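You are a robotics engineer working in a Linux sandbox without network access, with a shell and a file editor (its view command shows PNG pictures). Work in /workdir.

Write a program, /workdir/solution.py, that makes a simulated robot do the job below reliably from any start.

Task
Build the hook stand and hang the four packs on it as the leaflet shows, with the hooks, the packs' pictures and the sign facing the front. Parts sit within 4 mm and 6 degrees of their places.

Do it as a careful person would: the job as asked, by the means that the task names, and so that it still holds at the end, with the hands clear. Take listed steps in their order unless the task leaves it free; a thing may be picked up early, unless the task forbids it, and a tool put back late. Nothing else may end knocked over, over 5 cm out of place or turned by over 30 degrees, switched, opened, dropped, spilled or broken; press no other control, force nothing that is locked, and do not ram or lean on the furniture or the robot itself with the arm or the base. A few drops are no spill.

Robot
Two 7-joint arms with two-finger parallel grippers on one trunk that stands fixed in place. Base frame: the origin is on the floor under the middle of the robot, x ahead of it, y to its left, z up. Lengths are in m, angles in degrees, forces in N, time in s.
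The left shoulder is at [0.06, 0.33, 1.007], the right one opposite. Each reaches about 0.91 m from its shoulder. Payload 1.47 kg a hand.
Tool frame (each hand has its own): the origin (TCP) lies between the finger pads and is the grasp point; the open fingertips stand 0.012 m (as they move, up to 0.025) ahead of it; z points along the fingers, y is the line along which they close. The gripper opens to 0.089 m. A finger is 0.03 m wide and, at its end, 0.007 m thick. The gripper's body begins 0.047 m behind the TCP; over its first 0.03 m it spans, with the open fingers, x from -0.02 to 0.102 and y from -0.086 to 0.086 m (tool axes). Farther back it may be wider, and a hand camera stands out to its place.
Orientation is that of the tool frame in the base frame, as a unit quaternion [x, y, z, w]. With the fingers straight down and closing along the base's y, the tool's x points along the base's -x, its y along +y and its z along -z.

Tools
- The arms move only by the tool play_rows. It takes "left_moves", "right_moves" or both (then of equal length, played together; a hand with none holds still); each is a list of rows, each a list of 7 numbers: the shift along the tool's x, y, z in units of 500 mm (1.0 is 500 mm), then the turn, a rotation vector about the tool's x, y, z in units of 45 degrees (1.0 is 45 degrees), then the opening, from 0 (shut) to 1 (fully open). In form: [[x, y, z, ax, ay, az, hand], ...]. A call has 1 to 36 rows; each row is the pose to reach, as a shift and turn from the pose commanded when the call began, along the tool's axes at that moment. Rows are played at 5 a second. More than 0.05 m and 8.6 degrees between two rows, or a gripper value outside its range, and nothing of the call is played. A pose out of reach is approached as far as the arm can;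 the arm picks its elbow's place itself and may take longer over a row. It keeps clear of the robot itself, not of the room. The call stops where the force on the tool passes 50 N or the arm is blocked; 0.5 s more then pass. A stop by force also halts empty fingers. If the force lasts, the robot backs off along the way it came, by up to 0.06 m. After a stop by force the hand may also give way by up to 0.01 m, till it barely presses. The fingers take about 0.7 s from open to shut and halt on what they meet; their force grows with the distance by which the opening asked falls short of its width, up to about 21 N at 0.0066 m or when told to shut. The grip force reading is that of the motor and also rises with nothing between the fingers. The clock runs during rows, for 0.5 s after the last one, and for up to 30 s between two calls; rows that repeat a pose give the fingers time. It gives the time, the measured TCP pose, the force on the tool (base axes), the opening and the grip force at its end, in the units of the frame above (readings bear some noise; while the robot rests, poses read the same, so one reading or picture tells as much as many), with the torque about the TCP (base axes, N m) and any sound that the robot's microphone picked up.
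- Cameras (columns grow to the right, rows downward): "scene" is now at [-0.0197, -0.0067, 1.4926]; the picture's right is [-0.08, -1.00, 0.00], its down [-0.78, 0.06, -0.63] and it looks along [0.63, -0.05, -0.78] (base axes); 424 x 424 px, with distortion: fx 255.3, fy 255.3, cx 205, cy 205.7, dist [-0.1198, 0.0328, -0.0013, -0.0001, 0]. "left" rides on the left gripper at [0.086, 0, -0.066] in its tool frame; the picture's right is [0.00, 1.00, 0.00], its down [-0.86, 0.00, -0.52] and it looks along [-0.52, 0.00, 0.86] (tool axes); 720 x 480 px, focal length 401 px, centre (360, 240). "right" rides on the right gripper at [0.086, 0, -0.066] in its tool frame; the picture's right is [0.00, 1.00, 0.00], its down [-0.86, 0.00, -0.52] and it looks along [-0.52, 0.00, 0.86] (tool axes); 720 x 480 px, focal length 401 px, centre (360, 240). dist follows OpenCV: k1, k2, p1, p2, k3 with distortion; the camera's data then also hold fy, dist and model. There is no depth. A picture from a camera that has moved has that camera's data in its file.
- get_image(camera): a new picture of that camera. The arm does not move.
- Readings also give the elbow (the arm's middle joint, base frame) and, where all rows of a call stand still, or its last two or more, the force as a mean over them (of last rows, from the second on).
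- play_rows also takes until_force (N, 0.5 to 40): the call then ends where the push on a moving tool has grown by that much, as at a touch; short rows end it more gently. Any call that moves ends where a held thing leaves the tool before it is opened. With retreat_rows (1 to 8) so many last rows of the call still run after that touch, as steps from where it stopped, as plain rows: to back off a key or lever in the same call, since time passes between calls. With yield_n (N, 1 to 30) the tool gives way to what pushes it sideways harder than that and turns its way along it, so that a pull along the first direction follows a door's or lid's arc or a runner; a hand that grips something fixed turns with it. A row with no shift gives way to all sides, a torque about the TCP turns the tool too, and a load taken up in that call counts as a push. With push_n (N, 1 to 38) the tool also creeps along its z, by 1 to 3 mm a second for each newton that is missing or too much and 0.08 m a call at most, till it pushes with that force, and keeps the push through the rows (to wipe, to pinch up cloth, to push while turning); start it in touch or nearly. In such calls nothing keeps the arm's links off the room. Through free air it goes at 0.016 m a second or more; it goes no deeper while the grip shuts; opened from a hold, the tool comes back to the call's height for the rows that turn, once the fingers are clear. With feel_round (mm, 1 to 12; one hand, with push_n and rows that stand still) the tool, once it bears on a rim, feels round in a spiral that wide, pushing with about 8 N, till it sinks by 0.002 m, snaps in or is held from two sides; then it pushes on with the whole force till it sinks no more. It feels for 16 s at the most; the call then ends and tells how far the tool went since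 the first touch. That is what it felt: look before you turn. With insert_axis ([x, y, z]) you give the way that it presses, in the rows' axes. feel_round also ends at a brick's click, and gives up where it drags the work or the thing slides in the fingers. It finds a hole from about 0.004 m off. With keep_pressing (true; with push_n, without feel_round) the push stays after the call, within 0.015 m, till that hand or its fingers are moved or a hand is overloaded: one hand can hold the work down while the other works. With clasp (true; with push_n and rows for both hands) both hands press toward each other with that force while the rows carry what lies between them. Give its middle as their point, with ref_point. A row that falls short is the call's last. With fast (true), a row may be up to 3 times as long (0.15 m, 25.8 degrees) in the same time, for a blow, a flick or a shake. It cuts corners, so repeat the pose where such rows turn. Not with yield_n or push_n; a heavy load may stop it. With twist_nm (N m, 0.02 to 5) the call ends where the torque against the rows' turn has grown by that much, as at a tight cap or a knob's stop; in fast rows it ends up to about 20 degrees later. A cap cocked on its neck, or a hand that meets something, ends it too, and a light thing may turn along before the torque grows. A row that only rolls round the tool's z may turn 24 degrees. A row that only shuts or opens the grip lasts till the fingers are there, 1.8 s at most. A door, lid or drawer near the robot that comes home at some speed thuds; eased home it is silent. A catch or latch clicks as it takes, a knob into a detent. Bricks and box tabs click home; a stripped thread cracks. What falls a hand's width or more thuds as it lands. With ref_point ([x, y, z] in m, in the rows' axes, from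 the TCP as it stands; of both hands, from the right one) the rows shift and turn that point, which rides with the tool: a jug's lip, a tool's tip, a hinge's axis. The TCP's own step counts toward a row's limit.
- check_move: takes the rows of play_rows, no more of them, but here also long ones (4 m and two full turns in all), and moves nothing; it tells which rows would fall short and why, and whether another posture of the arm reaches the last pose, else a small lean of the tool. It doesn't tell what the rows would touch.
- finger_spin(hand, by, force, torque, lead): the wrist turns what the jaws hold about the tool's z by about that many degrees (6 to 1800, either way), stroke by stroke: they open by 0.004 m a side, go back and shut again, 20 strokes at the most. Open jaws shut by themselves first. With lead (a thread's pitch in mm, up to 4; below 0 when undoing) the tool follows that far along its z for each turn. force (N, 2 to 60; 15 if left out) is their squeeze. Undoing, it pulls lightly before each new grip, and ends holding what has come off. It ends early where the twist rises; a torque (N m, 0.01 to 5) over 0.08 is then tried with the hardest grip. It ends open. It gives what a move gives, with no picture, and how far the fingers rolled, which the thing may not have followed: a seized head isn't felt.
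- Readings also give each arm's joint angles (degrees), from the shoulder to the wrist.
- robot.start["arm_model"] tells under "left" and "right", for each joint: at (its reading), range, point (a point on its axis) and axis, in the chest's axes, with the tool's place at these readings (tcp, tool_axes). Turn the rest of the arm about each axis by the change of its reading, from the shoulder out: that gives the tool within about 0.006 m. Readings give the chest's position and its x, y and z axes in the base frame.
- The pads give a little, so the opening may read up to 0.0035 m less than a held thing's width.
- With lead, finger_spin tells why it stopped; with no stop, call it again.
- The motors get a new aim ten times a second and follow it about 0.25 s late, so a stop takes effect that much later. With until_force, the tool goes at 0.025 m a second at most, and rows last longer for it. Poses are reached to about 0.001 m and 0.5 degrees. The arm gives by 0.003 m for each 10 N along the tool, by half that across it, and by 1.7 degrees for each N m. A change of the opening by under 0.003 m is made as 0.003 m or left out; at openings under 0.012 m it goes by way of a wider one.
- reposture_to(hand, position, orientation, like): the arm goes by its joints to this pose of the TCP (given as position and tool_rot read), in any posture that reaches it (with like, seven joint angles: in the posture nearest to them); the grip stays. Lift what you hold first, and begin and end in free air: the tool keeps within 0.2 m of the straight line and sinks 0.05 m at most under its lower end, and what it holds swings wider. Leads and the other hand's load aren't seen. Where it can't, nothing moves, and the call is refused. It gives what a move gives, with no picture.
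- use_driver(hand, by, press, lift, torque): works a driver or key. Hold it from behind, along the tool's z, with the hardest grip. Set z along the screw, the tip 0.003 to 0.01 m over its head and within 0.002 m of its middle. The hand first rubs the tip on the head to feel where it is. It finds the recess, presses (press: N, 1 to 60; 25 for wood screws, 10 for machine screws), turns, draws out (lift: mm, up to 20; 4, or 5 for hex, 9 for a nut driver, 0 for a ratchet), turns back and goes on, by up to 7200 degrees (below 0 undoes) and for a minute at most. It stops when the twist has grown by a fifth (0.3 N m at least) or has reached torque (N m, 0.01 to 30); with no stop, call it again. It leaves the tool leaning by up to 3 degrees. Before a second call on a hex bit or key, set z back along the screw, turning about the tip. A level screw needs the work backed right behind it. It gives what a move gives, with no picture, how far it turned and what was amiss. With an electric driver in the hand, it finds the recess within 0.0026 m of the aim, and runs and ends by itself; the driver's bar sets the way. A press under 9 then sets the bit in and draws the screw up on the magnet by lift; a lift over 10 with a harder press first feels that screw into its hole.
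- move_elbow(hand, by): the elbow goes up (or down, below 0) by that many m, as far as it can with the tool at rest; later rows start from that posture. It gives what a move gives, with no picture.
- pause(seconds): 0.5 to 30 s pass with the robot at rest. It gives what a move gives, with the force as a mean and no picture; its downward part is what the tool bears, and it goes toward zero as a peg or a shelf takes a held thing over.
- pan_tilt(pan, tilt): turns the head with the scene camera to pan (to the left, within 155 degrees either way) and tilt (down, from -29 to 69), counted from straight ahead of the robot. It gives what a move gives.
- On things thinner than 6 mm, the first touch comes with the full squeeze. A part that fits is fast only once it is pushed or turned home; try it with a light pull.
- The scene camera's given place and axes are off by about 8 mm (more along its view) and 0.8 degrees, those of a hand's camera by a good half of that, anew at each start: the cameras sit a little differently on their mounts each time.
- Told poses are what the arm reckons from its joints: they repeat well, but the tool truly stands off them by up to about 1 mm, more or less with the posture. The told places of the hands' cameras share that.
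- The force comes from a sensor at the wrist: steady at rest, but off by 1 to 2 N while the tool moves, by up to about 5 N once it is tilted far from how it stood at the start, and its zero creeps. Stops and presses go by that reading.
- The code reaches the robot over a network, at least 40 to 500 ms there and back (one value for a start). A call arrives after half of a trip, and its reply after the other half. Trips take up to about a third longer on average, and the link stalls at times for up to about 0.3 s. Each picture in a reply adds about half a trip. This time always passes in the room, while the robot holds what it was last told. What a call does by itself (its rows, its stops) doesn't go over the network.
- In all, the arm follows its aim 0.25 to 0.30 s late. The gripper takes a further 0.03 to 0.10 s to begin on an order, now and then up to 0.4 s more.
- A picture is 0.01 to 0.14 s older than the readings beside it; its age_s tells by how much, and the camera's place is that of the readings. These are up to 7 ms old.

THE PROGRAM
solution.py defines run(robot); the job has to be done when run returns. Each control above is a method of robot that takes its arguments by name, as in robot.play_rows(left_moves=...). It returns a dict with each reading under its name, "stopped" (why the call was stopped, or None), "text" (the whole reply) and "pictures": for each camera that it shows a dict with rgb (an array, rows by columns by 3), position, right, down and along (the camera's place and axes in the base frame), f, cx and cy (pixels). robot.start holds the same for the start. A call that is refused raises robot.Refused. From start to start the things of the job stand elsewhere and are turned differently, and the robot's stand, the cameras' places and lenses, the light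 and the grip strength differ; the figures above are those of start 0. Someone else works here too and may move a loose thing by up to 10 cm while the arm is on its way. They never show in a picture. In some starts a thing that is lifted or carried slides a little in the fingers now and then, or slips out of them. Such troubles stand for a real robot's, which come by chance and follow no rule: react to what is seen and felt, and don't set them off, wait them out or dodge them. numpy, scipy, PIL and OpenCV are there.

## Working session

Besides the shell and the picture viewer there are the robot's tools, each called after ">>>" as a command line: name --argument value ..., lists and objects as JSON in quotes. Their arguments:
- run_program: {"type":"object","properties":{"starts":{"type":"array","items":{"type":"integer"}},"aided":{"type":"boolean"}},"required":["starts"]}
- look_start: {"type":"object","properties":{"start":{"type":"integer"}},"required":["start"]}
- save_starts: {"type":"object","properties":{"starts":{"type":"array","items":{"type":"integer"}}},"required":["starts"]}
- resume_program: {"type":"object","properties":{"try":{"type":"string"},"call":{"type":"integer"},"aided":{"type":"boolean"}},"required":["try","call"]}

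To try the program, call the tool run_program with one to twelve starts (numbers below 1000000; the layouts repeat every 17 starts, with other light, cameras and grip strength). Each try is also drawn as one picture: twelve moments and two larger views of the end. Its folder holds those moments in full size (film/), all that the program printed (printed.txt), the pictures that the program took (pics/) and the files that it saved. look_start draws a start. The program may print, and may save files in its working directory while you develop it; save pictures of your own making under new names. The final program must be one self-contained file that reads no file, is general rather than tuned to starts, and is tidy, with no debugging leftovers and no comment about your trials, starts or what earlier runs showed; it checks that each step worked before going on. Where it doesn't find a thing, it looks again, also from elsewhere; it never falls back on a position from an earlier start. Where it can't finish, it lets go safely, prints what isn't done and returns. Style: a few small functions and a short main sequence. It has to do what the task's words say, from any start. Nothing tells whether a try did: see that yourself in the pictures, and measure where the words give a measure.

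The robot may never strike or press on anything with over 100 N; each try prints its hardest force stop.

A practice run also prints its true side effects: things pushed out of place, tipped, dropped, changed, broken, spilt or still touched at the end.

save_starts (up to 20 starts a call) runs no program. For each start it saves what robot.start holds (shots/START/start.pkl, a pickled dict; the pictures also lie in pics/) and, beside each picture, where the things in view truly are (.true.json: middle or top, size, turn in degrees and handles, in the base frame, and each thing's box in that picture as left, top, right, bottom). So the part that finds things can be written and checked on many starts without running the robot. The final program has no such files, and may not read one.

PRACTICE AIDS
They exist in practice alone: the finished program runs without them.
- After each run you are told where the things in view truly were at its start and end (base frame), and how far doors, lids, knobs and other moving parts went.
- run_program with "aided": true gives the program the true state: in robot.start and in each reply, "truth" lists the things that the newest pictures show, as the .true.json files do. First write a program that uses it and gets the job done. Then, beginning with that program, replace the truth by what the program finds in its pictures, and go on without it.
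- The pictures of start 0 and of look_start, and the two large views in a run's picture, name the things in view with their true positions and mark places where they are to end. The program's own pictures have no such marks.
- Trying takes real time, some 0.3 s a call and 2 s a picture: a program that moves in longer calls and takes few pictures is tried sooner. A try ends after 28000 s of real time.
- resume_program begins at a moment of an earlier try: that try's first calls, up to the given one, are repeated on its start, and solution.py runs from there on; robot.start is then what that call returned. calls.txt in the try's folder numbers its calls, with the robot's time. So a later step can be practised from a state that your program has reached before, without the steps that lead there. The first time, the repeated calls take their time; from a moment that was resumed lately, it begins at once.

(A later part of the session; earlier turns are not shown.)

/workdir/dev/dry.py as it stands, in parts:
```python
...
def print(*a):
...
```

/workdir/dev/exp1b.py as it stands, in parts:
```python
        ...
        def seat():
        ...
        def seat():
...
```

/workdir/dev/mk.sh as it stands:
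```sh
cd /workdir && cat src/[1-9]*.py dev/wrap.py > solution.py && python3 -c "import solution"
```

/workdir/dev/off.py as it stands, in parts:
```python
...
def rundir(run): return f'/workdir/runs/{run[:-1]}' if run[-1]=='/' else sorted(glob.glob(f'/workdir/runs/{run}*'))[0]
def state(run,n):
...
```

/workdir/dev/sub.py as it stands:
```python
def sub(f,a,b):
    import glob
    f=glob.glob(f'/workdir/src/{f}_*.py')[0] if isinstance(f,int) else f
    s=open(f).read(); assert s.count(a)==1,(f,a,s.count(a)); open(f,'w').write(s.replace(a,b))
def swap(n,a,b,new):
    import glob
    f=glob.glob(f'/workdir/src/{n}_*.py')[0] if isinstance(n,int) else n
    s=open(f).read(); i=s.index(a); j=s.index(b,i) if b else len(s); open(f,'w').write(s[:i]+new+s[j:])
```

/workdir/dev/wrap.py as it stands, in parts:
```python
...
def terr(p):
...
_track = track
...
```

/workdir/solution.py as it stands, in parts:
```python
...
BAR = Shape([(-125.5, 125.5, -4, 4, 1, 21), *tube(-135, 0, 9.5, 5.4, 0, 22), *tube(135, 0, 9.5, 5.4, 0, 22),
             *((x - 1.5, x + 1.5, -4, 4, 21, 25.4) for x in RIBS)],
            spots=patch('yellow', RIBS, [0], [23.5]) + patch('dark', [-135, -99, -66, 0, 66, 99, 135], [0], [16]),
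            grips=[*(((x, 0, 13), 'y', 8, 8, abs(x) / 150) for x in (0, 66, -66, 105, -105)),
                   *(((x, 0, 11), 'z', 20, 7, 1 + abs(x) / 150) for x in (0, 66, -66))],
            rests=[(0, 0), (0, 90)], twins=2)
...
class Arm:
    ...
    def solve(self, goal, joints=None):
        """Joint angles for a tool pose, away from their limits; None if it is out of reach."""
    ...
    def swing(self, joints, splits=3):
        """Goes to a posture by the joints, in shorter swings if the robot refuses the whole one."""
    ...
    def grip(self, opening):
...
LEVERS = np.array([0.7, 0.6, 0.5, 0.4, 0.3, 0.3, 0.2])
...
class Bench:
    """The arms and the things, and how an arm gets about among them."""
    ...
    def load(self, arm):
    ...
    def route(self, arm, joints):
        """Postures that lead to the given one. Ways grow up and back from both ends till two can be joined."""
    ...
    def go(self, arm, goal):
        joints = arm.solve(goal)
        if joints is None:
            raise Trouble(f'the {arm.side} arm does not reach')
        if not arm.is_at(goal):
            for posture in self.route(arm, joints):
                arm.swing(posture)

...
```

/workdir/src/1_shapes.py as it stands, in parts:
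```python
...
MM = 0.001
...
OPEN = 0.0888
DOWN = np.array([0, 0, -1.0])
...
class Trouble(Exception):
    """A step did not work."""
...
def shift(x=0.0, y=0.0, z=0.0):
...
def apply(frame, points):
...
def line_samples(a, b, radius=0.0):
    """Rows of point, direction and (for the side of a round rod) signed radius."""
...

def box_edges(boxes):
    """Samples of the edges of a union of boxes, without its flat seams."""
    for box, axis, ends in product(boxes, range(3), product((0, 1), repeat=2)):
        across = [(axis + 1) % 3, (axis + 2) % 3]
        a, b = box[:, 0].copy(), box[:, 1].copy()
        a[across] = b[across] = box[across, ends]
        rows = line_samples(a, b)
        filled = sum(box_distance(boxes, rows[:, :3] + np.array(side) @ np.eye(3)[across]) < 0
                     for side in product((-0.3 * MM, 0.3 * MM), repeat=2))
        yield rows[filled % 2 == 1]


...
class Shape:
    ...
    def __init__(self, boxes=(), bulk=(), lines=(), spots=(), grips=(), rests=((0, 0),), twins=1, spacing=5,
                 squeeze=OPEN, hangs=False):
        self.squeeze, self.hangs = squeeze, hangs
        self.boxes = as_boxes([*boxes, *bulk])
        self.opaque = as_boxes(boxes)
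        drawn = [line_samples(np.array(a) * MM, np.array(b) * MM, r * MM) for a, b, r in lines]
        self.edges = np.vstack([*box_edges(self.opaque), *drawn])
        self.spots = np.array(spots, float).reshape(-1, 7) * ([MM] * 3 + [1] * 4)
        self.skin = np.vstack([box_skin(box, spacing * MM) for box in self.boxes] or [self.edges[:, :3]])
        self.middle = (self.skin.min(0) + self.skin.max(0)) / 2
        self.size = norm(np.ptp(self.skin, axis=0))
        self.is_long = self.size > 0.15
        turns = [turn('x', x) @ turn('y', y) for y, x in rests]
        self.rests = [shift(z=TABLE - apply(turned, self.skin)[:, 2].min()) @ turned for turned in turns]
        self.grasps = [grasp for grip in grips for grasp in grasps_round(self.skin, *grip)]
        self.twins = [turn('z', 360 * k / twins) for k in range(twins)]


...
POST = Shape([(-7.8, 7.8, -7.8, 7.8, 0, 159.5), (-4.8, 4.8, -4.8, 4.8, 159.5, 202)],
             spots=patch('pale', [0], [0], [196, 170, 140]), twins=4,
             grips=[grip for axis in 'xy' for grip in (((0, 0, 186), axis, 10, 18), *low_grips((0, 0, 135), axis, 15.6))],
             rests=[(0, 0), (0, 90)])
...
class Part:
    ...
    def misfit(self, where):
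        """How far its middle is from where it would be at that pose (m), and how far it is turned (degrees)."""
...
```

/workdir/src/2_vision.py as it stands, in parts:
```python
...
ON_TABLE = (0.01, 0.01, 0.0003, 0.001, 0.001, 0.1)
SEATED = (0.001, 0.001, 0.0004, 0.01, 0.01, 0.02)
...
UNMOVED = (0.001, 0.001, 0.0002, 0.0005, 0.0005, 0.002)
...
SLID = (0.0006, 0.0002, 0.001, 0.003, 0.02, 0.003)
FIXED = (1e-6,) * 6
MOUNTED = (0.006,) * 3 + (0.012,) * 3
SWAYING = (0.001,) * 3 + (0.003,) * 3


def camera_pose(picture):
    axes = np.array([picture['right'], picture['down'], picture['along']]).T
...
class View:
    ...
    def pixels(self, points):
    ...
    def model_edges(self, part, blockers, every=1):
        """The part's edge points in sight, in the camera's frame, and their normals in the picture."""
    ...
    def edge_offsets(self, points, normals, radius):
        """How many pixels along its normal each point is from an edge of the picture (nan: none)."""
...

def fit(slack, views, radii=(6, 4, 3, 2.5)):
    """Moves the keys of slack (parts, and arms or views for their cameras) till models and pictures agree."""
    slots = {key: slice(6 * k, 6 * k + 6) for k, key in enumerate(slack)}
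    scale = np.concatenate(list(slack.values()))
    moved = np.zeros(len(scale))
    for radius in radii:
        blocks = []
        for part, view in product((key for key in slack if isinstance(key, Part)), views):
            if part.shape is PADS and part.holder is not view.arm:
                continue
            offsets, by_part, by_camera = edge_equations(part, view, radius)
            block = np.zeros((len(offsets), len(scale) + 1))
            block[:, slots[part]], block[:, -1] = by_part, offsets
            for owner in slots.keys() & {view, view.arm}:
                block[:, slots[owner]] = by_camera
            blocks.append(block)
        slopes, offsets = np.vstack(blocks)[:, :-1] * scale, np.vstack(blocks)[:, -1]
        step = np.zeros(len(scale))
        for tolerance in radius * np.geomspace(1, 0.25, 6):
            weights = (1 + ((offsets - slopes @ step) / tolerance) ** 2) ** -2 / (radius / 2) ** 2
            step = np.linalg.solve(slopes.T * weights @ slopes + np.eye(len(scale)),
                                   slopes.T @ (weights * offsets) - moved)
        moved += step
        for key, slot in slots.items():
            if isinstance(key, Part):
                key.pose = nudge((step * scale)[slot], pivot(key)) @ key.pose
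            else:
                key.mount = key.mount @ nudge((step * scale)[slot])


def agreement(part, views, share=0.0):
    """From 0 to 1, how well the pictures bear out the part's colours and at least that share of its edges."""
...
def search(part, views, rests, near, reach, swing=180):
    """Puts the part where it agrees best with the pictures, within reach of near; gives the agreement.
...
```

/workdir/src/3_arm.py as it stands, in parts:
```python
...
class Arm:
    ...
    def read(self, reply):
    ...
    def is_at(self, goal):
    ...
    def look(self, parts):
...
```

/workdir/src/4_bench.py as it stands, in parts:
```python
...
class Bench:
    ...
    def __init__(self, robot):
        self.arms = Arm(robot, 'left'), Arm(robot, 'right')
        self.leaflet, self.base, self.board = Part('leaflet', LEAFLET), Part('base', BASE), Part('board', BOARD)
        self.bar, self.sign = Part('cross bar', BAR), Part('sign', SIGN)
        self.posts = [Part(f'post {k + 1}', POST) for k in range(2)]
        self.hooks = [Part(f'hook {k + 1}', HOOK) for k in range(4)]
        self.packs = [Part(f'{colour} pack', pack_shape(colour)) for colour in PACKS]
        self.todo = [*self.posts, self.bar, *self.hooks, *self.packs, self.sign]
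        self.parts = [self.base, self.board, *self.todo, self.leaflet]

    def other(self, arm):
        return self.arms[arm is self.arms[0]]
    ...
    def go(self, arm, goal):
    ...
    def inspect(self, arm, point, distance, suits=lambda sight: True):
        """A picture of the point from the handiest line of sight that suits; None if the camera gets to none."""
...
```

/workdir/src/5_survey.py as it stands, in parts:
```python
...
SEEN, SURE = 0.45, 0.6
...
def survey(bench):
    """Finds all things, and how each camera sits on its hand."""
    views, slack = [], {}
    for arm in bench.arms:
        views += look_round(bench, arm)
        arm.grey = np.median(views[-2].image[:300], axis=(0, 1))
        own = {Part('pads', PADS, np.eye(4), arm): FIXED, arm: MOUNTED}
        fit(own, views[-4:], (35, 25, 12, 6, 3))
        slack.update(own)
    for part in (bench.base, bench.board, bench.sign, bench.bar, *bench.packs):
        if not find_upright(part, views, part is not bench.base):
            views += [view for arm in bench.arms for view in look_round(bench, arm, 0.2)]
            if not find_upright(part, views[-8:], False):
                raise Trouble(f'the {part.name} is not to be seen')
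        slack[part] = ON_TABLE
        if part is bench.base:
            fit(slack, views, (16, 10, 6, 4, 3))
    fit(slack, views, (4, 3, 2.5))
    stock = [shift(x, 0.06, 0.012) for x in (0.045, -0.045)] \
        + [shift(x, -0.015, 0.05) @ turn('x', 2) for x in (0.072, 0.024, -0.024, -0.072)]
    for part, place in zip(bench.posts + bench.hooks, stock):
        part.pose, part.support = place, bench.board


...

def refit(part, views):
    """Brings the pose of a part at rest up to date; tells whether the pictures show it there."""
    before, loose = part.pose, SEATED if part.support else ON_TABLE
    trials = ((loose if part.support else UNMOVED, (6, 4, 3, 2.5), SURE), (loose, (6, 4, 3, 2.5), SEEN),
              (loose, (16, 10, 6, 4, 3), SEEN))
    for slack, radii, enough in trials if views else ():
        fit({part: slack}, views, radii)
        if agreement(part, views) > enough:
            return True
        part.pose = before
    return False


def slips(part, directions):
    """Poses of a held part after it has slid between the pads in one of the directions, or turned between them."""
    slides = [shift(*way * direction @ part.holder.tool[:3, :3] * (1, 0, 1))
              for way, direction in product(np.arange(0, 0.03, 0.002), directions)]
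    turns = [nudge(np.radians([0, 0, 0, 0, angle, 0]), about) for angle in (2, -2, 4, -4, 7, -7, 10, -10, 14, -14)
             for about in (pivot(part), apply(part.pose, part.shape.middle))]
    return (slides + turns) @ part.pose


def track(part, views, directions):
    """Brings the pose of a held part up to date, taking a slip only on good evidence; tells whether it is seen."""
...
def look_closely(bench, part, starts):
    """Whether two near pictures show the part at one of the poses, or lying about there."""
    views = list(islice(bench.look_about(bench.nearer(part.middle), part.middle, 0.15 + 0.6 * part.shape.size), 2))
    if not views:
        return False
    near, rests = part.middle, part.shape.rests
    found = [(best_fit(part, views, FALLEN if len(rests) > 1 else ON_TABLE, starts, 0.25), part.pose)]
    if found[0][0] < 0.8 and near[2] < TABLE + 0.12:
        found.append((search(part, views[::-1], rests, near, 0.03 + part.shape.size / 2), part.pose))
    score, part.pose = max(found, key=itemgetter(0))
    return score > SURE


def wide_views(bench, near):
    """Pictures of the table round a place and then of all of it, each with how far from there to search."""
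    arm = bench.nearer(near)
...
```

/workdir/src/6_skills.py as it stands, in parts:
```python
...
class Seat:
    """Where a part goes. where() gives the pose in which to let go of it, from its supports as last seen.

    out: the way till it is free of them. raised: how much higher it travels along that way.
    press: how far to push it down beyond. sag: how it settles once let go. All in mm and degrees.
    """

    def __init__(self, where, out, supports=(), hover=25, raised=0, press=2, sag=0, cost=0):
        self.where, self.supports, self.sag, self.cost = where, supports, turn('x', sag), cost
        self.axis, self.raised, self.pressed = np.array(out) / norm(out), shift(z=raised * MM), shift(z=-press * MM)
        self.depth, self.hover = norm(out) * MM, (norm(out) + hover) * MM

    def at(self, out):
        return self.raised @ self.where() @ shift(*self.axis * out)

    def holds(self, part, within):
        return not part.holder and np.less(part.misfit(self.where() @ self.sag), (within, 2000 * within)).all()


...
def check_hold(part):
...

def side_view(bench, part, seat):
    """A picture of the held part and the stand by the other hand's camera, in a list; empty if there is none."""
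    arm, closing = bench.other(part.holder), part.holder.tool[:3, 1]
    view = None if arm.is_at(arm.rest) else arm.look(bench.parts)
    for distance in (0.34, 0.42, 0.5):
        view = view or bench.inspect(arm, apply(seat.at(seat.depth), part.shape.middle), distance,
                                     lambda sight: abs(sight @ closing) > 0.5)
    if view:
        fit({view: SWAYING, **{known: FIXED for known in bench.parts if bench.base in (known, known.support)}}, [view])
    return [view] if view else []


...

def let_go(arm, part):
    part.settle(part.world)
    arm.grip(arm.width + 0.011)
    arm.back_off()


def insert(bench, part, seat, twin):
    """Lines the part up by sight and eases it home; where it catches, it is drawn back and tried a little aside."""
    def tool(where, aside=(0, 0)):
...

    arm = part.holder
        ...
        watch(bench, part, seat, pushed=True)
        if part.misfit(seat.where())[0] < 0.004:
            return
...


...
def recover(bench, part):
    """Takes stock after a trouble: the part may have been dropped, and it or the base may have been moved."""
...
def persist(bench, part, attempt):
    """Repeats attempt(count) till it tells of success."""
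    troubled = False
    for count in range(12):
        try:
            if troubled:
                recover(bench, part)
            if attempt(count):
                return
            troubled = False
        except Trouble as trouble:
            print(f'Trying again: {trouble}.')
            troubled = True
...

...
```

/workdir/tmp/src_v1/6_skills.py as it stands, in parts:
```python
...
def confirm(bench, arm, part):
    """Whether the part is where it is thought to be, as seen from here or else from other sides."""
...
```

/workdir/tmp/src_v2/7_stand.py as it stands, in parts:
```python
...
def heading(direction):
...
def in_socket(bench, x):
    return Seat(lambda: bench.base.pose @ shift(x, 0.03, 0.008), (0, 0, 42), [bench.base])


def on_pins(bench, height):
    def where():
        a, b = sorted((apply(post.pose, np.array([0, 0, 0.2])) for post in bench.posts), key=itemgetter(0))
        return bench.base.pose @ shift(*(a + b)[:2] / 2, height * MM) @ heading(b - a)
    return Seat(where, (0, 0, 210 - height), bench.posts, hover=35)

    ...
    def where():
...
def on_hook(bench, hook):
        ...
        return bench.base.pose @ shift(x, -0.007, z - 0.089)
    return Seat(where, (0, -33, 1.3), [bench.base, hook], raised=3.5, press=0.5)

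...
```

View /workdir/tmp/a.png

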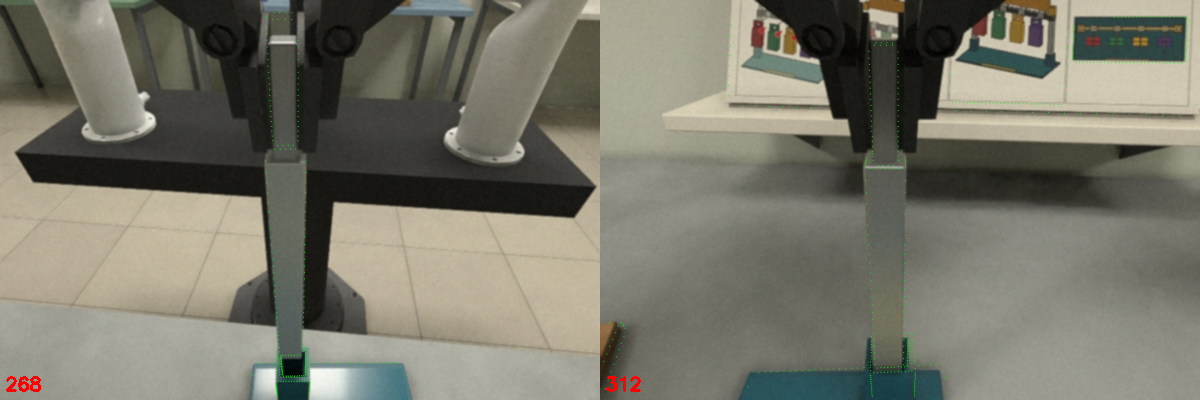

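```bash
cd /workdir && cat runs/02[012]*/printed.txt | grep -v '^ *$' > tmp/all.txt; python3 - <<'E'
import re,glob,collections,numpy as np
S=collections.defaultdict(list)
for f in glob.glob('/workdir/runs/02[012]*/printed.txt'):
    if 'start29' in f: continue
    cur=''
    for l in open(f):
        m=re.search(r'PLAN (.*?) (left|right)',l)
        k=lambda s:[x for x in('base','post','bar','hook','pack','sign') if x in s][0]
        if m: cur=k(m.group(1))
        m=re.search(r'fit (.*?) moved \[(.*?)\]\[(.*?)\] agree (\S+)(?: err \[(.*?)\])?',l)
        if m: S[cur,k(m.group(1))].append((float(m.group(4)),np.linalg.norm(np.float32(m.group(2).split())),np.linalg.norm(np.float32((m.group(5) or '0 0').split())[:2])))
for k,v in sorted(S.items()):
    v=np.array(v); print(k,len(v),'zero',(v[:,0]<.02).sum(),'unseen',((v[:,0]>=.02)&(v[:,0]<=.45)).sum(),'<.6',((v[:,0]>.45)&(v[:,0]<.6)).sum(),'moved',np.percentile(v[:,1],[50,95,100]).round(1),'err',np.percentile(v[:,2],[50,95,100]).round(1))
E
```

```text
('bar', 'bar') 48 zero 0 unseen 0 <.6 0 moved [0.6 1.5 1.8] err [0.6 1.4 2.5]
('bar', 'post') 62 zero 51 unseen 9 <.6 1 moved [0. 0. 0.] err [0.7 1.9 2.3]
('base', 'base') 32 zero 1 unseen 0 <.6 1 moved [0.8 1.5 2.5] err [ 0.8  1.8 77.6]
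('hook', 'bar') 121 zero 0 unseen 0 <.6 3 moved [0.4 1.  1.7] err [0.8 2.6 3.2]
('hook', 'base') 121 zero 0 unseen 0 <.6 1 moved [0.3 0.9 3.2] err [0.8 2.2 2.7]
('hook', 'hook') 90 zero 0 unseen 7 <.6 0 moved [0.6 1.3 1.6] err [ 0.8 31.8 32.5]
('pack', 'base') 112 zero 0 unseen 0 <.6 2 moved [0.4 1.4 2.4] err [0.7 1.2 2.1]
('pack', 'hook') 112 zero 9 unseen 14 <.6 7 moved [0.3 1.3 2.1] err [1.1 2.9 3.4]
('pack', 'pack') 99 zero 0 unseen 1 <.6 2 moved [0.8 2.1 2.9] err [0.7 1.4 9.1]
('pack', 'post') 18 zero 0 unseen 0 <.6 1 moved [0.7 1.5 1.7] err [0.6 1.2 2.2]
('post', 'base') 70 zero 7 unseen 3 <.6 0 moved [0.3 1.1 3.9] err [0.7 1.4 2.1]
('post', 'post') 68 zero 0 unseen 0 <.6 0 moved [0.4 1.4 2.2] err [0.7 1.8 2.6]
('sign', 'post') 50 zero 40 unseen 10 <.6 0 moved [0. 0. 0.] err [0.6 1.1 2.2]
('sign', 'sign') 34 zero 0 unseen 0 <.6 0 moved [0.5 1.6 2.5] err [0.7 2.  2.6]
```

```bash
cd /workdir && cp -r src tmp/src_v3 && cat > tmp/e.py <<'E'
exec(open('/workdir/dev/sub.py').read())
swap(5,"def refit(","def slips(",'''def refit(part, views):
    """Brings the pose of a part at rest up to date; tells whether the pictures show it there.

    A larger correction has to be borne out by a good share of its edges.
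    """
    before = part.pose
    tight, loose = (SEATED, SEATED) if part.support else (UNMOVED, ON_TABLE)
    trials = (tight, NEAR, 0, SURE), (loose, NEAR, 0.12, SURE), (loose, FAR, 0.12, SURE), (tight, NEAR, 0, SEEN)
    for slack, radii, share, enough in trials if views else ():
        fit({part: slack}, views, radii)
        if agreement(part, views, share) > enough:
            return True
        part.pose = before
    return False


''')
sub(5,"fit(slack, views, (16, 10, 6, 4, 3))","fit(slack, views, FAR)")
sub(2,"def fit(slack, views, radii=(6, 4, 3, 2.5)):","def fit(slack, views, radii=NEAR):")
sub(2,'''SWAYING = (0.001,) * 3 + (0.003,) * 3
''','''SWAYING = (0.001,) * 3 + (0.003,) * 3
# Within how many pixels the rounds of a fit look for edges.
NEAR, FAR = (6, 4, 3, 2.5), (16, 10, 6, 4, 3)
''')
sub(5,'''    score, part.pose = max(found, key=itemgetter(0))
    return score > SURE
''','''    score, part.pose = max(found, key=itemgetter(0))
    for borne in bench.parts:
        if borne.support is part and score > SURE:
            refit(borne, views)
    return score > SURE
''')
sub(4,'''        self.parts = [self.base, self.board, *self.todo, self.leaflet]
''','''        self.parts = [self.base, self.board, *self.todo, self.leaflet]
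        self.just_located = False
''')
swap(6,"def side_view(","def let_go(",'''def confirm(bench, part, view):
    """Objects if the picture should show the part plainly and does not, unless closer looks have just found it."""
    if not bench.just_located and len(view.model_edges(part, bench.parts)[0]) > 80 and agreement(part, [view]) < SEEN:
        raise Trouble(f'the {part.name} is not where it was')


def side_view(bench, part, seat):
    """A picture of the held part and the stand by the other hand's camera, in a list; empty if there is none."""
    arm, closing = bench.other(part.holder), part.holder.tool[:3, 1]
    view = None if arm.is_at(arm.rest) else arm.look(bench.parts)
    for distance in (0.34, 0.42, 0.5):
        view = view or bench.inspect(arm, apply(seat.at(seat.depth), part.shape.middle), distance,
                                     lambda sight: abs(sight @ closing) > 0.5)
    if not view:
        return []
    fit({view: SWAYING, **{known: FIXED for known in bench.parts if bench.base in (known, known.support)}}, [view])
    confirm(bench, bench.base, view)
    return [view]


def watch(bench, part, seat, pushed=False):
    """Sees where the seat is and how the part sits in the fingers, where a push may also have shifted it."""
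    views = [part.holder.look(bench.parts)]
    check_hold(part)
    for support in seat.supports:
        if not refit(support, views) and support in (bench.base, bench.bar):
            confirm(bench, support, views[0])
    if part.shape.is_long and seat.supports:
        views = side_view(bench, part, seat) + views * (part.shape is POST) or views
    return track(part, views, [DOWN] + [seat.where()[:3, :3] @ seat.axis] * pushed)


''')
sub(6,'''    troubled = False
    for count in range(12):
        try:
            if troubled:
                recover(bench, part)
''','''    troubled = False
    for count in range(12):
        try:
            if troubled:
                recover(bench, part)
            bench.just_located = troubled
''')
E
python3 tmp/e.py; grep -n "def line_samples" -A6 src/1_shapes.py | head -3; cat dev/held.py; cat tmp/h4.py
```

```text
103:def line_samples(a, b, radius=0.0):
104-    """Rows of point, direction and (for the side of a round rod) signed radius."""
105-    count = int(np.clip(norm(b - a) / (2 * MM), 1, 30))
from off import *
def cases(*runs):
    for d in sorted(sum([glob.glob(f'/workdir/runs/{r}_*') for r in runs],[])):
        run=d.split('/')[-1]+'/'; b=None; first={}
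        for f in sorted(glob.glob(d+'/v*.pkl')):
            D=pickle.load(open(f,'rb')); n=int(f[-7:-4]); H=[(nm,T) for nm,T,h,s in D['parts'] if h]
            first={nm:first.get(nm,T) for nm,T in H}
            for nm,T,h,s in D['parts']:
                if h==D['side'] and nm not in('sign','cross bar'):
                    if b is None: b,_=state(run,n)
                    v=view(b,run,n)
                    if int(run[:3])<=16:
                        for p in b.parts: p.support=None
                    p=[p for p in b.parts if p.name==nm][0]; p.pose=first[nm]
                    yield run,b,v,p
import sys; sys.path.insert(0,'/workdir/dev')
from held import *
out=[]
def E(p):
    m=re.search(r'\[(.*?)\] yaw (\S+) tilt (\S+)/(\S+)',terr(p)); return np.r_[np.array(m.group(1).split(),float),float(m.group(3))-float(m.group(4))] if m else np.zeros(4)
for run,b,v,p in cases(*sys.argv[1:]):
    if 'post' in p.name: continue
    p0=p.pose; e0=E(p); fit({p:SLID},[v],(8,5,3,2.5)); mv=(apply(p.pose@inv(p0),pivot(p))-pivot(p))*1000; rot=np.degrees(rotvec(p.pose@inv(p0))[1])
    p.pose=p0; ok=S._track(p,[v],[DOWN]+[-b.base.pose[:3,1]]*(v.n==524)); s=agreement(p,[v])
    out.append(('pack' if 'pack' in p.name else 'hook',run,v.n,e0,E(p),s,ok,np.r_[mv,rot]))
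for k in('hook','pack'):
    O=[o for o in out if o[0]==k]; print(k,len(O),'agree',np.percentile([o[5]*100 for o in O],[5,10,25,50]),'free move',np.median([o[7] for o in O],0),np.std([o[7] for o in O],0))
    for o in O:
        if norm(o[4][:3])>2.5 or not o[6] or (k=='pack' and abs(o[4][3])>2) or norm(o[3][:3])>3: print('  ',o[1],o[2],o[3],o[4],'%.2f'%o[5],o[6])
```

```bash
cd /workdir && cat > tmp/h5.py <<'E'
import sys; sys.path.insert(0,'/workdir/dev')
from off import *
def E(p):
    m=re.search(r'\[(.*?)\] yaw (\S+) tilt (\S+)/(\S+)',terr(p)); return np.r_[np.array(m.group(1).split(),float),float(m.group(3))-float(m.group(4))] if m else np.zeros(4)
out=[]
for d in sorted(sum([glob.glob(f'/workdir/runs/{r}_*') for r in sys.argv[1:]],[])):
    run=d.split('/')[-1]+'/'; seen=set()
    for n,nm in re.findall(r'v(\d+) track (post \d)\*',open(d+'/printed.txt').read()):
        if nm in seen and not('29' in run and int(n)<200): continue
        seen.add(nm); n=int(n); b,v=state(run,n); m=min(k for k in(int(f[-7:-4]) for f in glob.glob(d+'/v*.pkl')) if k>n); s=view(b,run,m); view(b,run,n,False)
        p=[p for p in b.parts if p.name==nm][0]; fit({s:SWAYING,**{k:FIXED for k in b.parts if b.base in(k,k.support)}},[s]); p0=p.pose; row=[]
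        for dz in(0,.004,.009):
            p.pose=p0@shift(z=dz); S._track(p,[s,v],[DOWN]); row.append(np.r_[E(p)[2],agreement(p,[s,v])*100])
        out.append(np.ravel(row)); 
        if abs(out[-1][::2]).max()>2.5: print(run,n,out[-1],'base %.2f'%agreement(b.base,[s]))
print(len(out),np.percentile(out,[0,50],0))
E
sh dev/mk.sh; python3 tmp/h5.py 022 | tail -4
cat > tmp/e.py <<'E'
exec(open('/workdir/dev/sub.py').read())
sub(1,"def line_samples(a, b, radius=0.0):","def line_samples(a, b, radius=0.0, count=None):")
sub(1,"    count = int(np.clip(norm(b - a) / (2 * MM), 1, 30))","    count = count or int(np.clip(norm(b - a) / (2 * MM), 1, 30))")
sub(1,"def box_edges(boxes):","def box_edges(boxes, count):")
sub(1,"rows = line_samples(a, b)","rows = line_samples(a, b, count=count)")
sub(1,"squeeze=OPEN, hangs=False):","per_edge=None, squeeze=OPEN, hangs=False):")
sub(1,"box_edges(self.opaque)","box_edges(self.opaque, per_edge)")
sub(1,"[196, 170, 140]), twins=4,","[196, 170, 140]), twins=4, per_edge=12,")
E
python3 tmp/e.py; sh dev/mk.sh; python3 tmp/h5.py 022
```

```text
022_start29/ 198 [ 7.4 64.   0.1 67.9  7.7 65.2] base 0.88
022_start29/ 300 [-2.6 59.9  1.4 52.2  6.7 52.3] base 0.89
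19 [[-2.6 53.7  0.1 50.5 -1.7 52.3]
 [ 0.3 68.1  2.2 66.1  2.2 65.2]]
022_start29/ 166 [-0.2 60.3  2.9 51.2  0.7 57.6] base 0.89
022_start29/ 172 [-0.1 49.3  3.7 46.9  8.4 48.7] base 0.89
022_start29/ 188 [ 0.1 48.7  3.1 56.4  8.5 56.6] base 0.89
022_start29/ 193 [ 7.5 49.9 11.9 41.2  1.  55.6] base 0.89
022_start29/ 198 [ 7.3 54.   0.4 63.4  0.4 63.4] base 0.88
022_start29/ 300 [-2.5 58.1 -2.6 59.1 -2.6 58.8] base 0.89
19 [[-2.5 48.7 -2.6 41.2 -2.6 48.7]
 [ 0.2 62.4  1.3 60.1  0.7 64.2]]
```

```bash
cd /workdir && cat >> dev/off.py <<'E'
def hits(v,p,box,s=3):
    im=cv2.resize(np.uint8(v.image)[...,::-1],None,fx=s,fy=s,interpolation=cv2.INTER_CUBIC); P,Nn=v.model_edges(p,v.parts)
    ok=abs(v.edge_offsets(P,Nn,2.5))<np.maximum(1.3,.5*MM*v.focal/P[:,2]); U=v.pixels(P)
    for u,o in zip(U,ok): cv2.circle(im,tuple(int(round(a)) for a in (u+.5)*s-.5),2,(0,255,0) if o else (0,0,255),-1)
    c=(U.min(0)+U.max(0))/2*s
    return cv2.getRectSubPix(im,box,tuple(c))[::-1,::-1]
E
cat > tmp/x.py <<'E'
import sys; sys.path.insert(0,'/workdir/dev')
from off import *
run='022_start29'; n=193; d=rundir(run)
b,v=state(run,n); m=min(k for k in(int(f[-7:-4]) for f in glob.glob(d+'/v*.pkl')) if k>n); s=view(b,run,m); view(b,run,n,False)
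p=b.posts[0]; fit({s:SWAYING,**{k:FIXED for k in b.parts if b.base in(k,k.support)}},[s]); p0=p.pose
for dz in np.arange(0,.012,.002):
    p.pose=p0@shift(z=-dz); fit({p:SLID},[s,v],(8,5,3,2.5)); print(dz,terr(p),'%.2f %.2f'%(agreement(p,[v]),agreement(p,[s])))
p.pose=p0@shift(z=-.008); fit({p:SLID},[s,v],(8,5,3,2.5))
cv2.imwrite('/workdir/tmp/a.png',np.hstack([hits(v,p,(300,900),2),hits(s,p,(400,900),4)]))
E
python3 tmp/x.py
```

```text
0.0 err [-0.4  0.1  7.5] yaw -0.2 tilt 0.5/0 0.57 0.50
0.002 err [-1.3  0.1  5.5] yaw -0.2 tilt 0.5/0 0.71 0.30
0.004 err [-1.2  0.1  3.1] yaw -0.2 tilt 0.2/0 0.74 0.29
0.006 err [0.  0.3 0.2] yaw -0.2 tilt 0.2/0 0.65 0.47
0.008 err [-0.7  0.2  0.4] yaw -0.2 tilt 0.5/0 0.60 0.51
0.01 err [ 0.   0.2 -2. ] yaw -0.2 tilt 0.7/0 0.58 0.37
```

View /workdir/tmp/a.png

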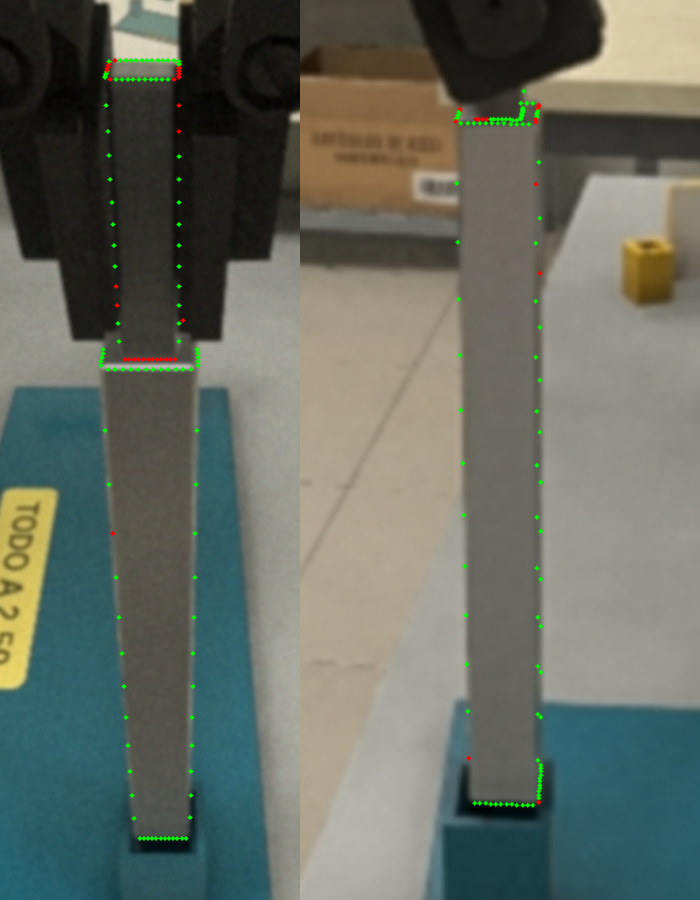

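```bash
cd /workdir && sed -i 's/\[196, 170, 140\]/[140, 80]/' src/1_shapes.py; sh dev/mk.sh; python3 tmp/h5.py 020 021 022; sed -i 's/ per_edge=12,//' solution.py; python3 tmp/h5.py 020 021 022 | tail -5
```

```text
021_start0/ 204 [-0.9 81.4  0.6 81.7  9.  74.9] base 0.90
021_start13/ 179 [ 0.4 92.8  1.6 90.4  9.7 83.2] base 0.64Traceback (most recent call last):
  File "/workdir/tmp/h5.py", line 10, in <module>
    seen.add(nm); n=int(n); b,v=state(run,n); m=min(k for k in(int(f[-7:-4]) for f in glob.glob(d+'/v*.pkl')) if k>n); s=view(b,run,m); view(b,run,n,False)
                                                                                                                         ~~~~^^^^^^^^^
  File "/workdir/dev/off.py", line 13, in view
    D=pickle.load(open(f'{d}/v{n:03d}.pkl','rb')); A={a.side:a for a in b.arms}; P={p.name:p for p in b.parts}
                  ~~~~^^^^^^^^^^^^^^^^^^^^^^^^^^
FileNotFoundError: [Errno 2] No such file or directory: '/workdir/runs/021_start13/v214.pkl'
Traceback (most recent call last):
  File "/workdir/tmp/h5.py", line 10, in <module>
    seen.add(nm); n=int(n); b,v=state(run,n); m=min(k for k in(int(f[-7:-4]) for f in glob.glob(d+'/v*.pkl')) if k>n); s=view(b,run,m); view(b,run,n,False)
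                                                                                                                         ~~~~^^^^^^^^^
  File "/workdir/dev/off.py", line 13, in view
    D=pickle.load(open(f'{d}/v{n:03d}.pkl','rb')); A={a.side:a for a in b.arms}; P={p.name:p for p in b.parts}
                  ~~~~^^^^^^^^^^^^^^^^^^^^^^^^^^
FileNotFoundError: [Errno 2] No such file or directory: '/workdir/runs/021_start13/v214.pkl'
```

```bash
cd /workdir && sh dev/mk.sh; python3 tmp/h5.py 020 022; sed -i 's/ per_edge=12,//' solution.py; python3 tmp/h5.py 020 022 | tail -n 12 | cut -c1-60
```

```text
022_start29/ 172 [-0.1 78.8  0.  80.7  8.4 77.9] base 0.89
022_start29/ 188 [ 0.1 78.   3.1 75.1  8.5 75.4] base 0.89
022_start29/ 300 [-2.5 77.5 -2.6 78.8 -2.6 78.3] base 0.89
19 [[-2.5 67.8 -2.6 64.7 -2.6 73.5]
 [ 0.2 82.1  0.8 80.2  0.4 81.9]]
022_start25/ 183 [ 0.4 78.5  1.6 77.1  8.  68.9] base 0.68
022_start29/ 160 [ 0.2 90.8  2.3 88.1  8.  83.1] base 0.90
022_start29/ 166 [-0.2 88.7  3.1 79.7  8.4 79.6] base 0.89
022_start29/ 172 [-0.2 87.8  3.  80.9  8.9 86.8] base 0.89
022_start29/ 177 [-0.5 89.3  8.8 79.1 -0.4 89.7] base 0.88
022_start29/ 182 [ 0.2 87.9  0.2 87.5  8.4 78.7] base 0.89
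022_start29/ 188 [ 0.1 86.   3.1 83.7  8.4 86.9] base 0.89
022_start29/ 193 [ 7.7 83.5 11.9 81.2 16.5 80.9] base 0.87
022_start29/ 198 [ 7.4 85.3 11.4 82.1 16.6 81. ] base 0.89
022_start29/ 300 [-2.6 79.9 -2.8 82.1 -2.8 82.5] base 0.89
19 [[-2.6 72.  -2.8 67.6 -2.8 67.9]
 [ 0.3 87.9  2.2 83.7  8.  83.7]]
```

```bash
cd /workdir && cat > tmp/e.py <<'E'
exec(open('/workdir/dev/sub.py').read())
sub(6,'''    press: how far to push it down beyond. sag: how it settles once let go. All in mm and degrees.
    """

    def __init__(self, where, out, supports=(), hover=25, raised=0, press=2, sag=0, cost=0):''','''    press: how far to push it down beyond. engaged: how near it has to be before it is let go.
    sag: how it settles then. All in mm and degrees.
    """

    def __init__(self, where, out, supports=(), hover=25, raised=0, press=2, engaged=4, sag=0, cost=0):''')
sub(6,"        self.depth, self.hover = norm(out) * MM, (norm(out) + hover) * MM","        self.depth, self.hover, self.engaged = norm(out) * MM, (norm(out) + hover) * MM, engaged * MM")
sub(6,"        if part.misfit(seat.where())[0] < 0.004:","        if part.misfit(seat.where())[0] < seat.engaged:")
sub(7,"(0, 0, 42), [bench.base])","(0, 0, 42), [bench.base], engaged=25)")
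sub(7,'''def on_pins(bench, height):
''','''def on_pins(bench, height):
    """The sleeves are drawn forward as they sink, so that they bear on the pins and the packs cannot tip the bar."""
''')
sub(7,'''height * MM) @ heading(b - a)
    return Seat(where, (0, 0, 210 - height)''','''height * MM) @ heading(b - a) @ shift(y=-1.2 * MM)
    return Seat(where, (0, 1.2, 210 - height)''')
sub(7,"press=0.5)","press=-1)")
E
python3 tmp/e.py; sh dev/mk.sh
```

```text
(no output)
```

```bash
cd /workdir && cat dev/mk.sh && cat > dev/inject.py <<'E'


# ======== drop injection
DROPPED = set(); RNG = np.random.default_rng(int(time.time())); KINDS = open('/workdir/tmp/inject.txt').read().split()
def go(self, arm, goal):
    joints = arm.solve(goal)
    if joints is None: raise Trouble(f'the {arm.side} arm does not reach')
    if arm.is_at(goal): return
    way = self.route(arm, joints)
    for p in self.load(arm):
        if p.name not in DROPPED and any(k.replace('_', ' ') in p.name for k in KINDS):
            DROPPED.add(p.name); Q = [arm.joints] + way; L = np.cumsum([0] + [abs(b - a) @ LEVERS for a, b in zip(Q, Q[1:])]); u = RNG.random(); s = u * L[-1]
            for q, l in zip(way, L[1:]):
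                if l < s: arm.swing(q)
            arm.swing(np.array([np.interp(s, L, c) for c in np.array(Q).T]))
            o = arm.opening; arm.grip(arm.width + .005); arm.robot.pause(seconds=1); arm.grip(o)
            print('DROP', p.name, '%.2f' % u, p.middle * 1000)
            raise Trouble('injected drop')
    for q in way: arm.swing(q)
Bench.go = go
_place = place
def place(b, p, seat):
    if any(s in FAILED for s in seat.supports): return
    try: _place(b, p, seat); print('PLACED', p.name)
    except Trouble as t:
        print('FAILED', p.name, t); FAILED.append(p)
        if p.holder or p.shape in (POST, BAR): raise
FAILED = []
E
echo "post_1 bar hook pack" > tmp/inject.txt; sh dev/mk.sh; cat dev/inject.py >> solution.py
```

```text
cd /workdir && cat src/[1-9]*.py dev/wrap.py > solution.py && python3 -c "import solution"
```

>>> run_program --starts '[26,28]' --aided true

```text
start 26: the program ran to its end; ended at 12697 s after 3280 calls; force stops 0; side effects: none; picture: runs/023_start26/film.png
truly, at the start (base frame, m): stand base middle [0.533, -0.011, 0.765], turned 89.0 degrees; stand post middle [0.561, 0.37, 0.853], turned -109.0 degrees; stand post middle [0.533, 0.285, 0.853], turned -109.0 degrees; cross bar middle [0.774, 0.11, 0.753], turned -66.0 degrees; display hook middle [0.47, 0.429, 0.78], turned -109.0 degrees; display hook middle [0.455, 0.384, 0.78], turned -109.0 degrees; display hook middle [0.44, 0.338, 0.78], turned -109.0 degrees; display hook middle [0.424, 0.293, 0.78], turned -109.0 degrees; hair tie pack middle [0.589, -0.242, 0.788], turned 57.0 degrees; dental floss pack middle [0.674, -0.252, 0.788], turned -48.0 degrees; plaster pack middle [0.42, -0.134, 0.788], turned -21.0 degrees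; lip balm pack middle [0.684, -0.191, 0.788], turned -99.0 degrees; offer sign middle [0.366, 0.058, 0.769], turned -88.0 degrees; parts board middle [0.49, 0.346, 0.765], turned -109.0 degrees
truly, at the end (base frame, m): stand base middle [0.533, -0.011, 0.765], turned 89.0 degrees; stand post middle [0.5, -0.146, 0.849], turned -91.0 degrees; stand post middle [0.505, 0.124, 0.849], turned -91.0 degrees; cross bar middle [0.503, -0.011, 0.921], turned -91.0 degrees; display hook middle [0.553, 0.354, 0.777], turned -114.0 degrees; display hook middle [0.451, 0.376, 0.78], turned -109.0 degrees; display hook middle [0.533, -0.043, 0.919], turned 89.0 degrees; display hook middle [0.528, -0.015, 0.757], turned 110.0 degrees; hair tie pack middle [0.589, -0.242, 0.788], turned 57.0 degrees; dental floss pack middle [0.538, -0.044, 0.875], turned 88.0 degrees; plaster pack middle [0.42, -0.134, 0.788], turned -21.0 degrees; lip balm pack middle [0.684, -0.191, 0.788], turned -99.0 degrees; offer sign middle [0.503, -0.01, 0.959], turned 89.0 degrees; parts board middle [0.489, 0.347, 0.765], turned -109.0 degrees

start 28: the program ran to its end; ended at 1953 s after 739 calls; force stops 0; side effects: hk hook3 is still touched; picture: runs/023_start28/film.png
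truly, at the start (base frame, m): stand base middle [0.575, -0.044, 0.765], turned -98.0 degrees; stand post middle [0.673, 0.314, 0.853], turned -90.0 degrees; stand post middle [0.674, 0.224, 0.853], turned -90.0 degrees; cross bar middle [0.444, 0.025, 0.753], turned -91.0 degrees; display hook middle [0.568, 0.341, 0.78], turned -90.0 degrees; display hook middle [0.568, 0.293, 0.78], turned -90.0 degrees; display hook middle [0.569, 0.245, 0.78], turned -90.0 degrees; display hook middle [0.569, 0.197, 0.78], turned -90.0 degrees; hair tie pack middle [0.457, -0.39, 0.788], turned -101.0 degrees; dental floss pack middle [0.572, -0.29, 0.788], turned 130.0 degrees; plaster pack middle [0.407, -0.261, 0.788], turned -135.0 degrees; lip balm pack middle [0.635, -0.297, 0.788], turned -83.0 degrees; offer sign middle [0.374, 0.022, 0.769], turned -85.0 degrees; parts board middle [0.614, 0.269, 0.765], turned -90.0 degrees
truly, at the end (base frame, m): stand base middle [0.525, -0.037, 0.765], turned -76.0 degrees; stand post middle [0.52, 0.101, 0.849], turned -76.0 degrees; stand post middle [0.587, -0.161, 0.849], turned -166.0 degrees; cross bar middle [0.554, -0.03, 0.921], turned -76.0 degrees; display hook middle [0.538, 0.424, 0.749], turned 7.0 degrees; display hook middle [0.584, 0.43, 0.746], turned -53.0 degrees; display hook middle [0.562, 0.242, 0.798], turned -97.0 degrees; display hook middle [0.322, 0.581, 1.102], turned 179.0 degrees; hair tie pack middle [0.457, -0.39, 0.788], turned -101.0 degrees; dental floss pack middle [0.572, -0.29, 0.788], turned 130.0 degrees; plaster pack middle [0.407, -0.261, 0.788], turned -135.0 degrees; lip balm pack middle [0.635, -0.297, 0.788], turned -83.0 degrees; offer sign middle [0.374, 0.022, 0.769], turned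 -85.0 degrees
```

```bash
cd /workdir; for r in 023_start26 023_start28; do echo == $r; grep 'DROP\|rying\|PLACED\|FAILED\|^END\|Stopped\|PLAN' runs/$r/printed.txt | sed 's/  */ /g; s/ cam .*cost/ c/; s/Trying again: /T:/' | cut -c1-95 | awk '{k=$0; sub(/^#[0-9]+/,"",k); sub(/cpu.*/,"",k); if(!(seen[k]++>=2)) print}' | head -70; done
```

```text
== 023_start26
#32 PLAN post 1 left w 10 at [ -0. 0. 192.9] tilt 0 c 0.0 cpu 29
T:the post 1 is not where it was.
T:no grasp takes the post 1 toward its place.
T:the post 1 is not to be seen.
#302 PLAN post 1 left w 10 at [ -0. 0. 192.9] tilt -0 c 0.0 cpu 796
T:the post 1 is not where it was.
#322 PLAN post 1 left w 10 at [ -0. 0. 192.9] tilt 0 c 0.0 cpu 802
#342 PLAN post 1 left w 10 at [ -0. -0. 192.9] tilt 0 c 0.0 cpu 811
#362 PLAN post 1 left w 10 at [ -0. -0. 192.9] tilt 0 c 0.0 cpu 820
DROP post 1 0.63 [521.8 206.7 934.8]
T:injected drop.
#452 PLAN post 1 left w 10 at [ -0. -0. 192.9] tilt -0 c 0.0 cpu 889
PLACED post 1
#482 PLAN post 2 left w 10 at [ -1.2 0. 192.8] tilt -10 c 0.0 cpu 898
PLACED post 2
#530 PLAN cross bar left w 8 at [-107.9 0. 29.5] tilt -10 c 0.7 cpu 913
DROP cross bar 0.37 [ 621.4 0.8 1037.9]
T:injected drop.
#588 PLAN cross bar left w 8 at [ 2.9 0. 29.5] tilt 8 c 0.0 cpu 929
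PLACED cross bar
#620 PLAN hook 3 left w 15 at [-0. 0. 14.] tilt 0 c 0.0 cpu 942
DROP hook 3 0.00 [455.9 383.7 830.2]
#744 PLAN hook 3 left w 15 at [-0. 0. 14.] tilt 2 c 0.0 cpu 1417
T:the fingers did not get hold of the hook 3.
T:no grasp takes the hook 3 toward its place.
T:no grasp takes the hook 3 toward its place.
#1051 PLAN hook 3 right w 18 at [ -0. -20.5 17.7] tilt 60 c 3.3 cpu 2728
T:the hook 3 is not where it was.
#1343 PLAN hook 3 right w 15 at [-6.1 0. 12.9] tilt 18 c 0.0 cpu 3976
T:the fingers did not get hold of the hook 3.
T:the hook 3 is not to be seen.
#1785 PLAN hook 3 right w 18 at [ 0. 25.7 3.5] tilt 53 c 1.2 cpu 5844
T:the hook 3 is not where it was.
FAILED hook 3 the hook 3 could not be put in its place
#1790 PLAN hook 4 left w 15 at [-0. 0. 14.] tilt 0 c 0.0 cpu 5850
DROP hook 4 0.05 [482.1 418.2 841.7]
T:no grasp takes the hook 4 toward its place.
T:no grasp takes the hook 4 toward its place.
#2405 PLAN hook 4 left w 15 at [-0. 0. 14.] tilt -2 c 0.0 cpu 8403
T:the fingers did not get hold of the hook 4.
#2429 PLAN hook 4 left w 15 at [22.6 0. 15.1] tilt 41 c 2.3 cpu 8411
T:the hook 4 is not where it was.
FAILED hook 4 the hook 4 could not be put in its place
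#2813 PLAN hook 2 left w 15 at [-0. 0. 14.] tilt 0 c 0.0 cpu 9675
DROP hook 2 0.99 [529.8 -44.7 977.8]
#2858 PLAN hook 2 right w 15 at [-28.1 0. 8.5] tilt -29 c 1.7 cpu 9721
#2878 PLAN hook 2 right w 15 at [-0. 0. 14.] tilt 0 c 0.0 cpu 9725
PLACED hook 2
#2904 PLAN hook 1 left w 15 at [ 3.1 0. 13.7] tilt 10 c 0.0 cpu 9731
DROP hook 1 0.88 [ 514.1 -89.7 1056.2]
T:no grasp takes the hook 1 toward its place.
T:no grasp takes the hook 1 toward its place.
FAILED hook 1 the hook 1 could not be put in its place
#3166 PLAN green pack right w 40 at [-0. -0. 81.9] tilt -0 c 0.0 cpu 10468
DROP green pack 0.21 [ 661.2 -248.2 931.3]
#3206 PLAN green pack right w 40 at [-0. -0. 81.9] tilt 0 c 0.0 cpu 10478
PLACED green pack
#3242 PLAN sign right w 4 at [-0. 0. 48.6] tilt 0 c 0.0 cpu 10489
PLACED sign
END calls 3277 real 18006 cpu 10496
== 023_start28
#32 PLAN cross bar left w 8 at [-0. 0. 29.8] tilt 0 c 0.0 cpu 34
DROP cross bar 0.63 [461.8 294.2 800.1]
T:injected drop.
#62 PLAN base left w 25 at [-135. 30. 52.9] tilt -0 c 0.0 cpu 43
#82 PLAN post 2 left w 10 at [ -0. -1.2 192.8] tilt 10 c 0.0 cpu 49
PLACED post 2
#114 PLAN post 1 left w 10 at [ -0. -3.4 191.9] tilt 30 c 0.0 cpu 55
DROP post 1 0.37 [666.7 123.2 943.6]
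T:injected drop.
#156 PLAN post 1 left w 10 at [ 0. 3.4 191.9] tilt 30 c 0.0 cpu 76
PLACED post 1
#199 PLAN cross bar left w 8 at [-2.9 0. 29.5] tilt -10 c 0.0 cpu 84
PLACED cross bar
#232 PLAN hook 1 left w 15 at [-0. 0. 14.] tilt -0 c 0.0 cpu 92
DROP hook 1 0.00 [567.5 196.8 831. ]
#265 PLAN hook 1 left w 15 at [-0. 0. 14.] tilt 0 c 0.0 cpu 99
T:the hook 1 is not where it was.
#362 PLAN hook 1 left w 15 at [-0. 0. 14.] tilt 0 c 0.0 cpu 363
T:the hook 1 is not where it was.
#395 PLAN hook 1 left w 15 at [-6.5 0. 15. ] tilt 3 c 0.7 cpu 405
#463 PLAN hook 1 left w 15 at [-0. 0. 14.] tilt 2 c 0.0 cpu 546
T:the fingers did not get hold of the hook 1.
#500 PLAN hook 1 left w 15 at [ 2.2 0. 20.6] tilt -7 c 1.2 cpu 584
#563 PLAN hook 1 left w 15 at [-2.2 0. 20.6] tilt 9 c 2.8 cpu 719
#596 PLAN hook 1 left w 15 at [-4.3 0. 14.6] tilt -6 c 0.7 cpu 760
#629 PLAN hook 1 left w 15 at [-2. 0. 19.5] tilt -17 c 1.0 cpu 800
T:the hook 1 has slid too far in the fingers.
T:the hook 1 does not go home.
T:no grasp takes the hook 1 toward its place.
T:no grasp takes the hook 1 toward its place.
FAILED hook 1 the hook 1 could not be put in its place
Stopped: the hook 1 could not be put in its place. Not done: hook 1, hook 2, hook 3, hook 4, re
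END calls 737 real 2282 cpu 869
```

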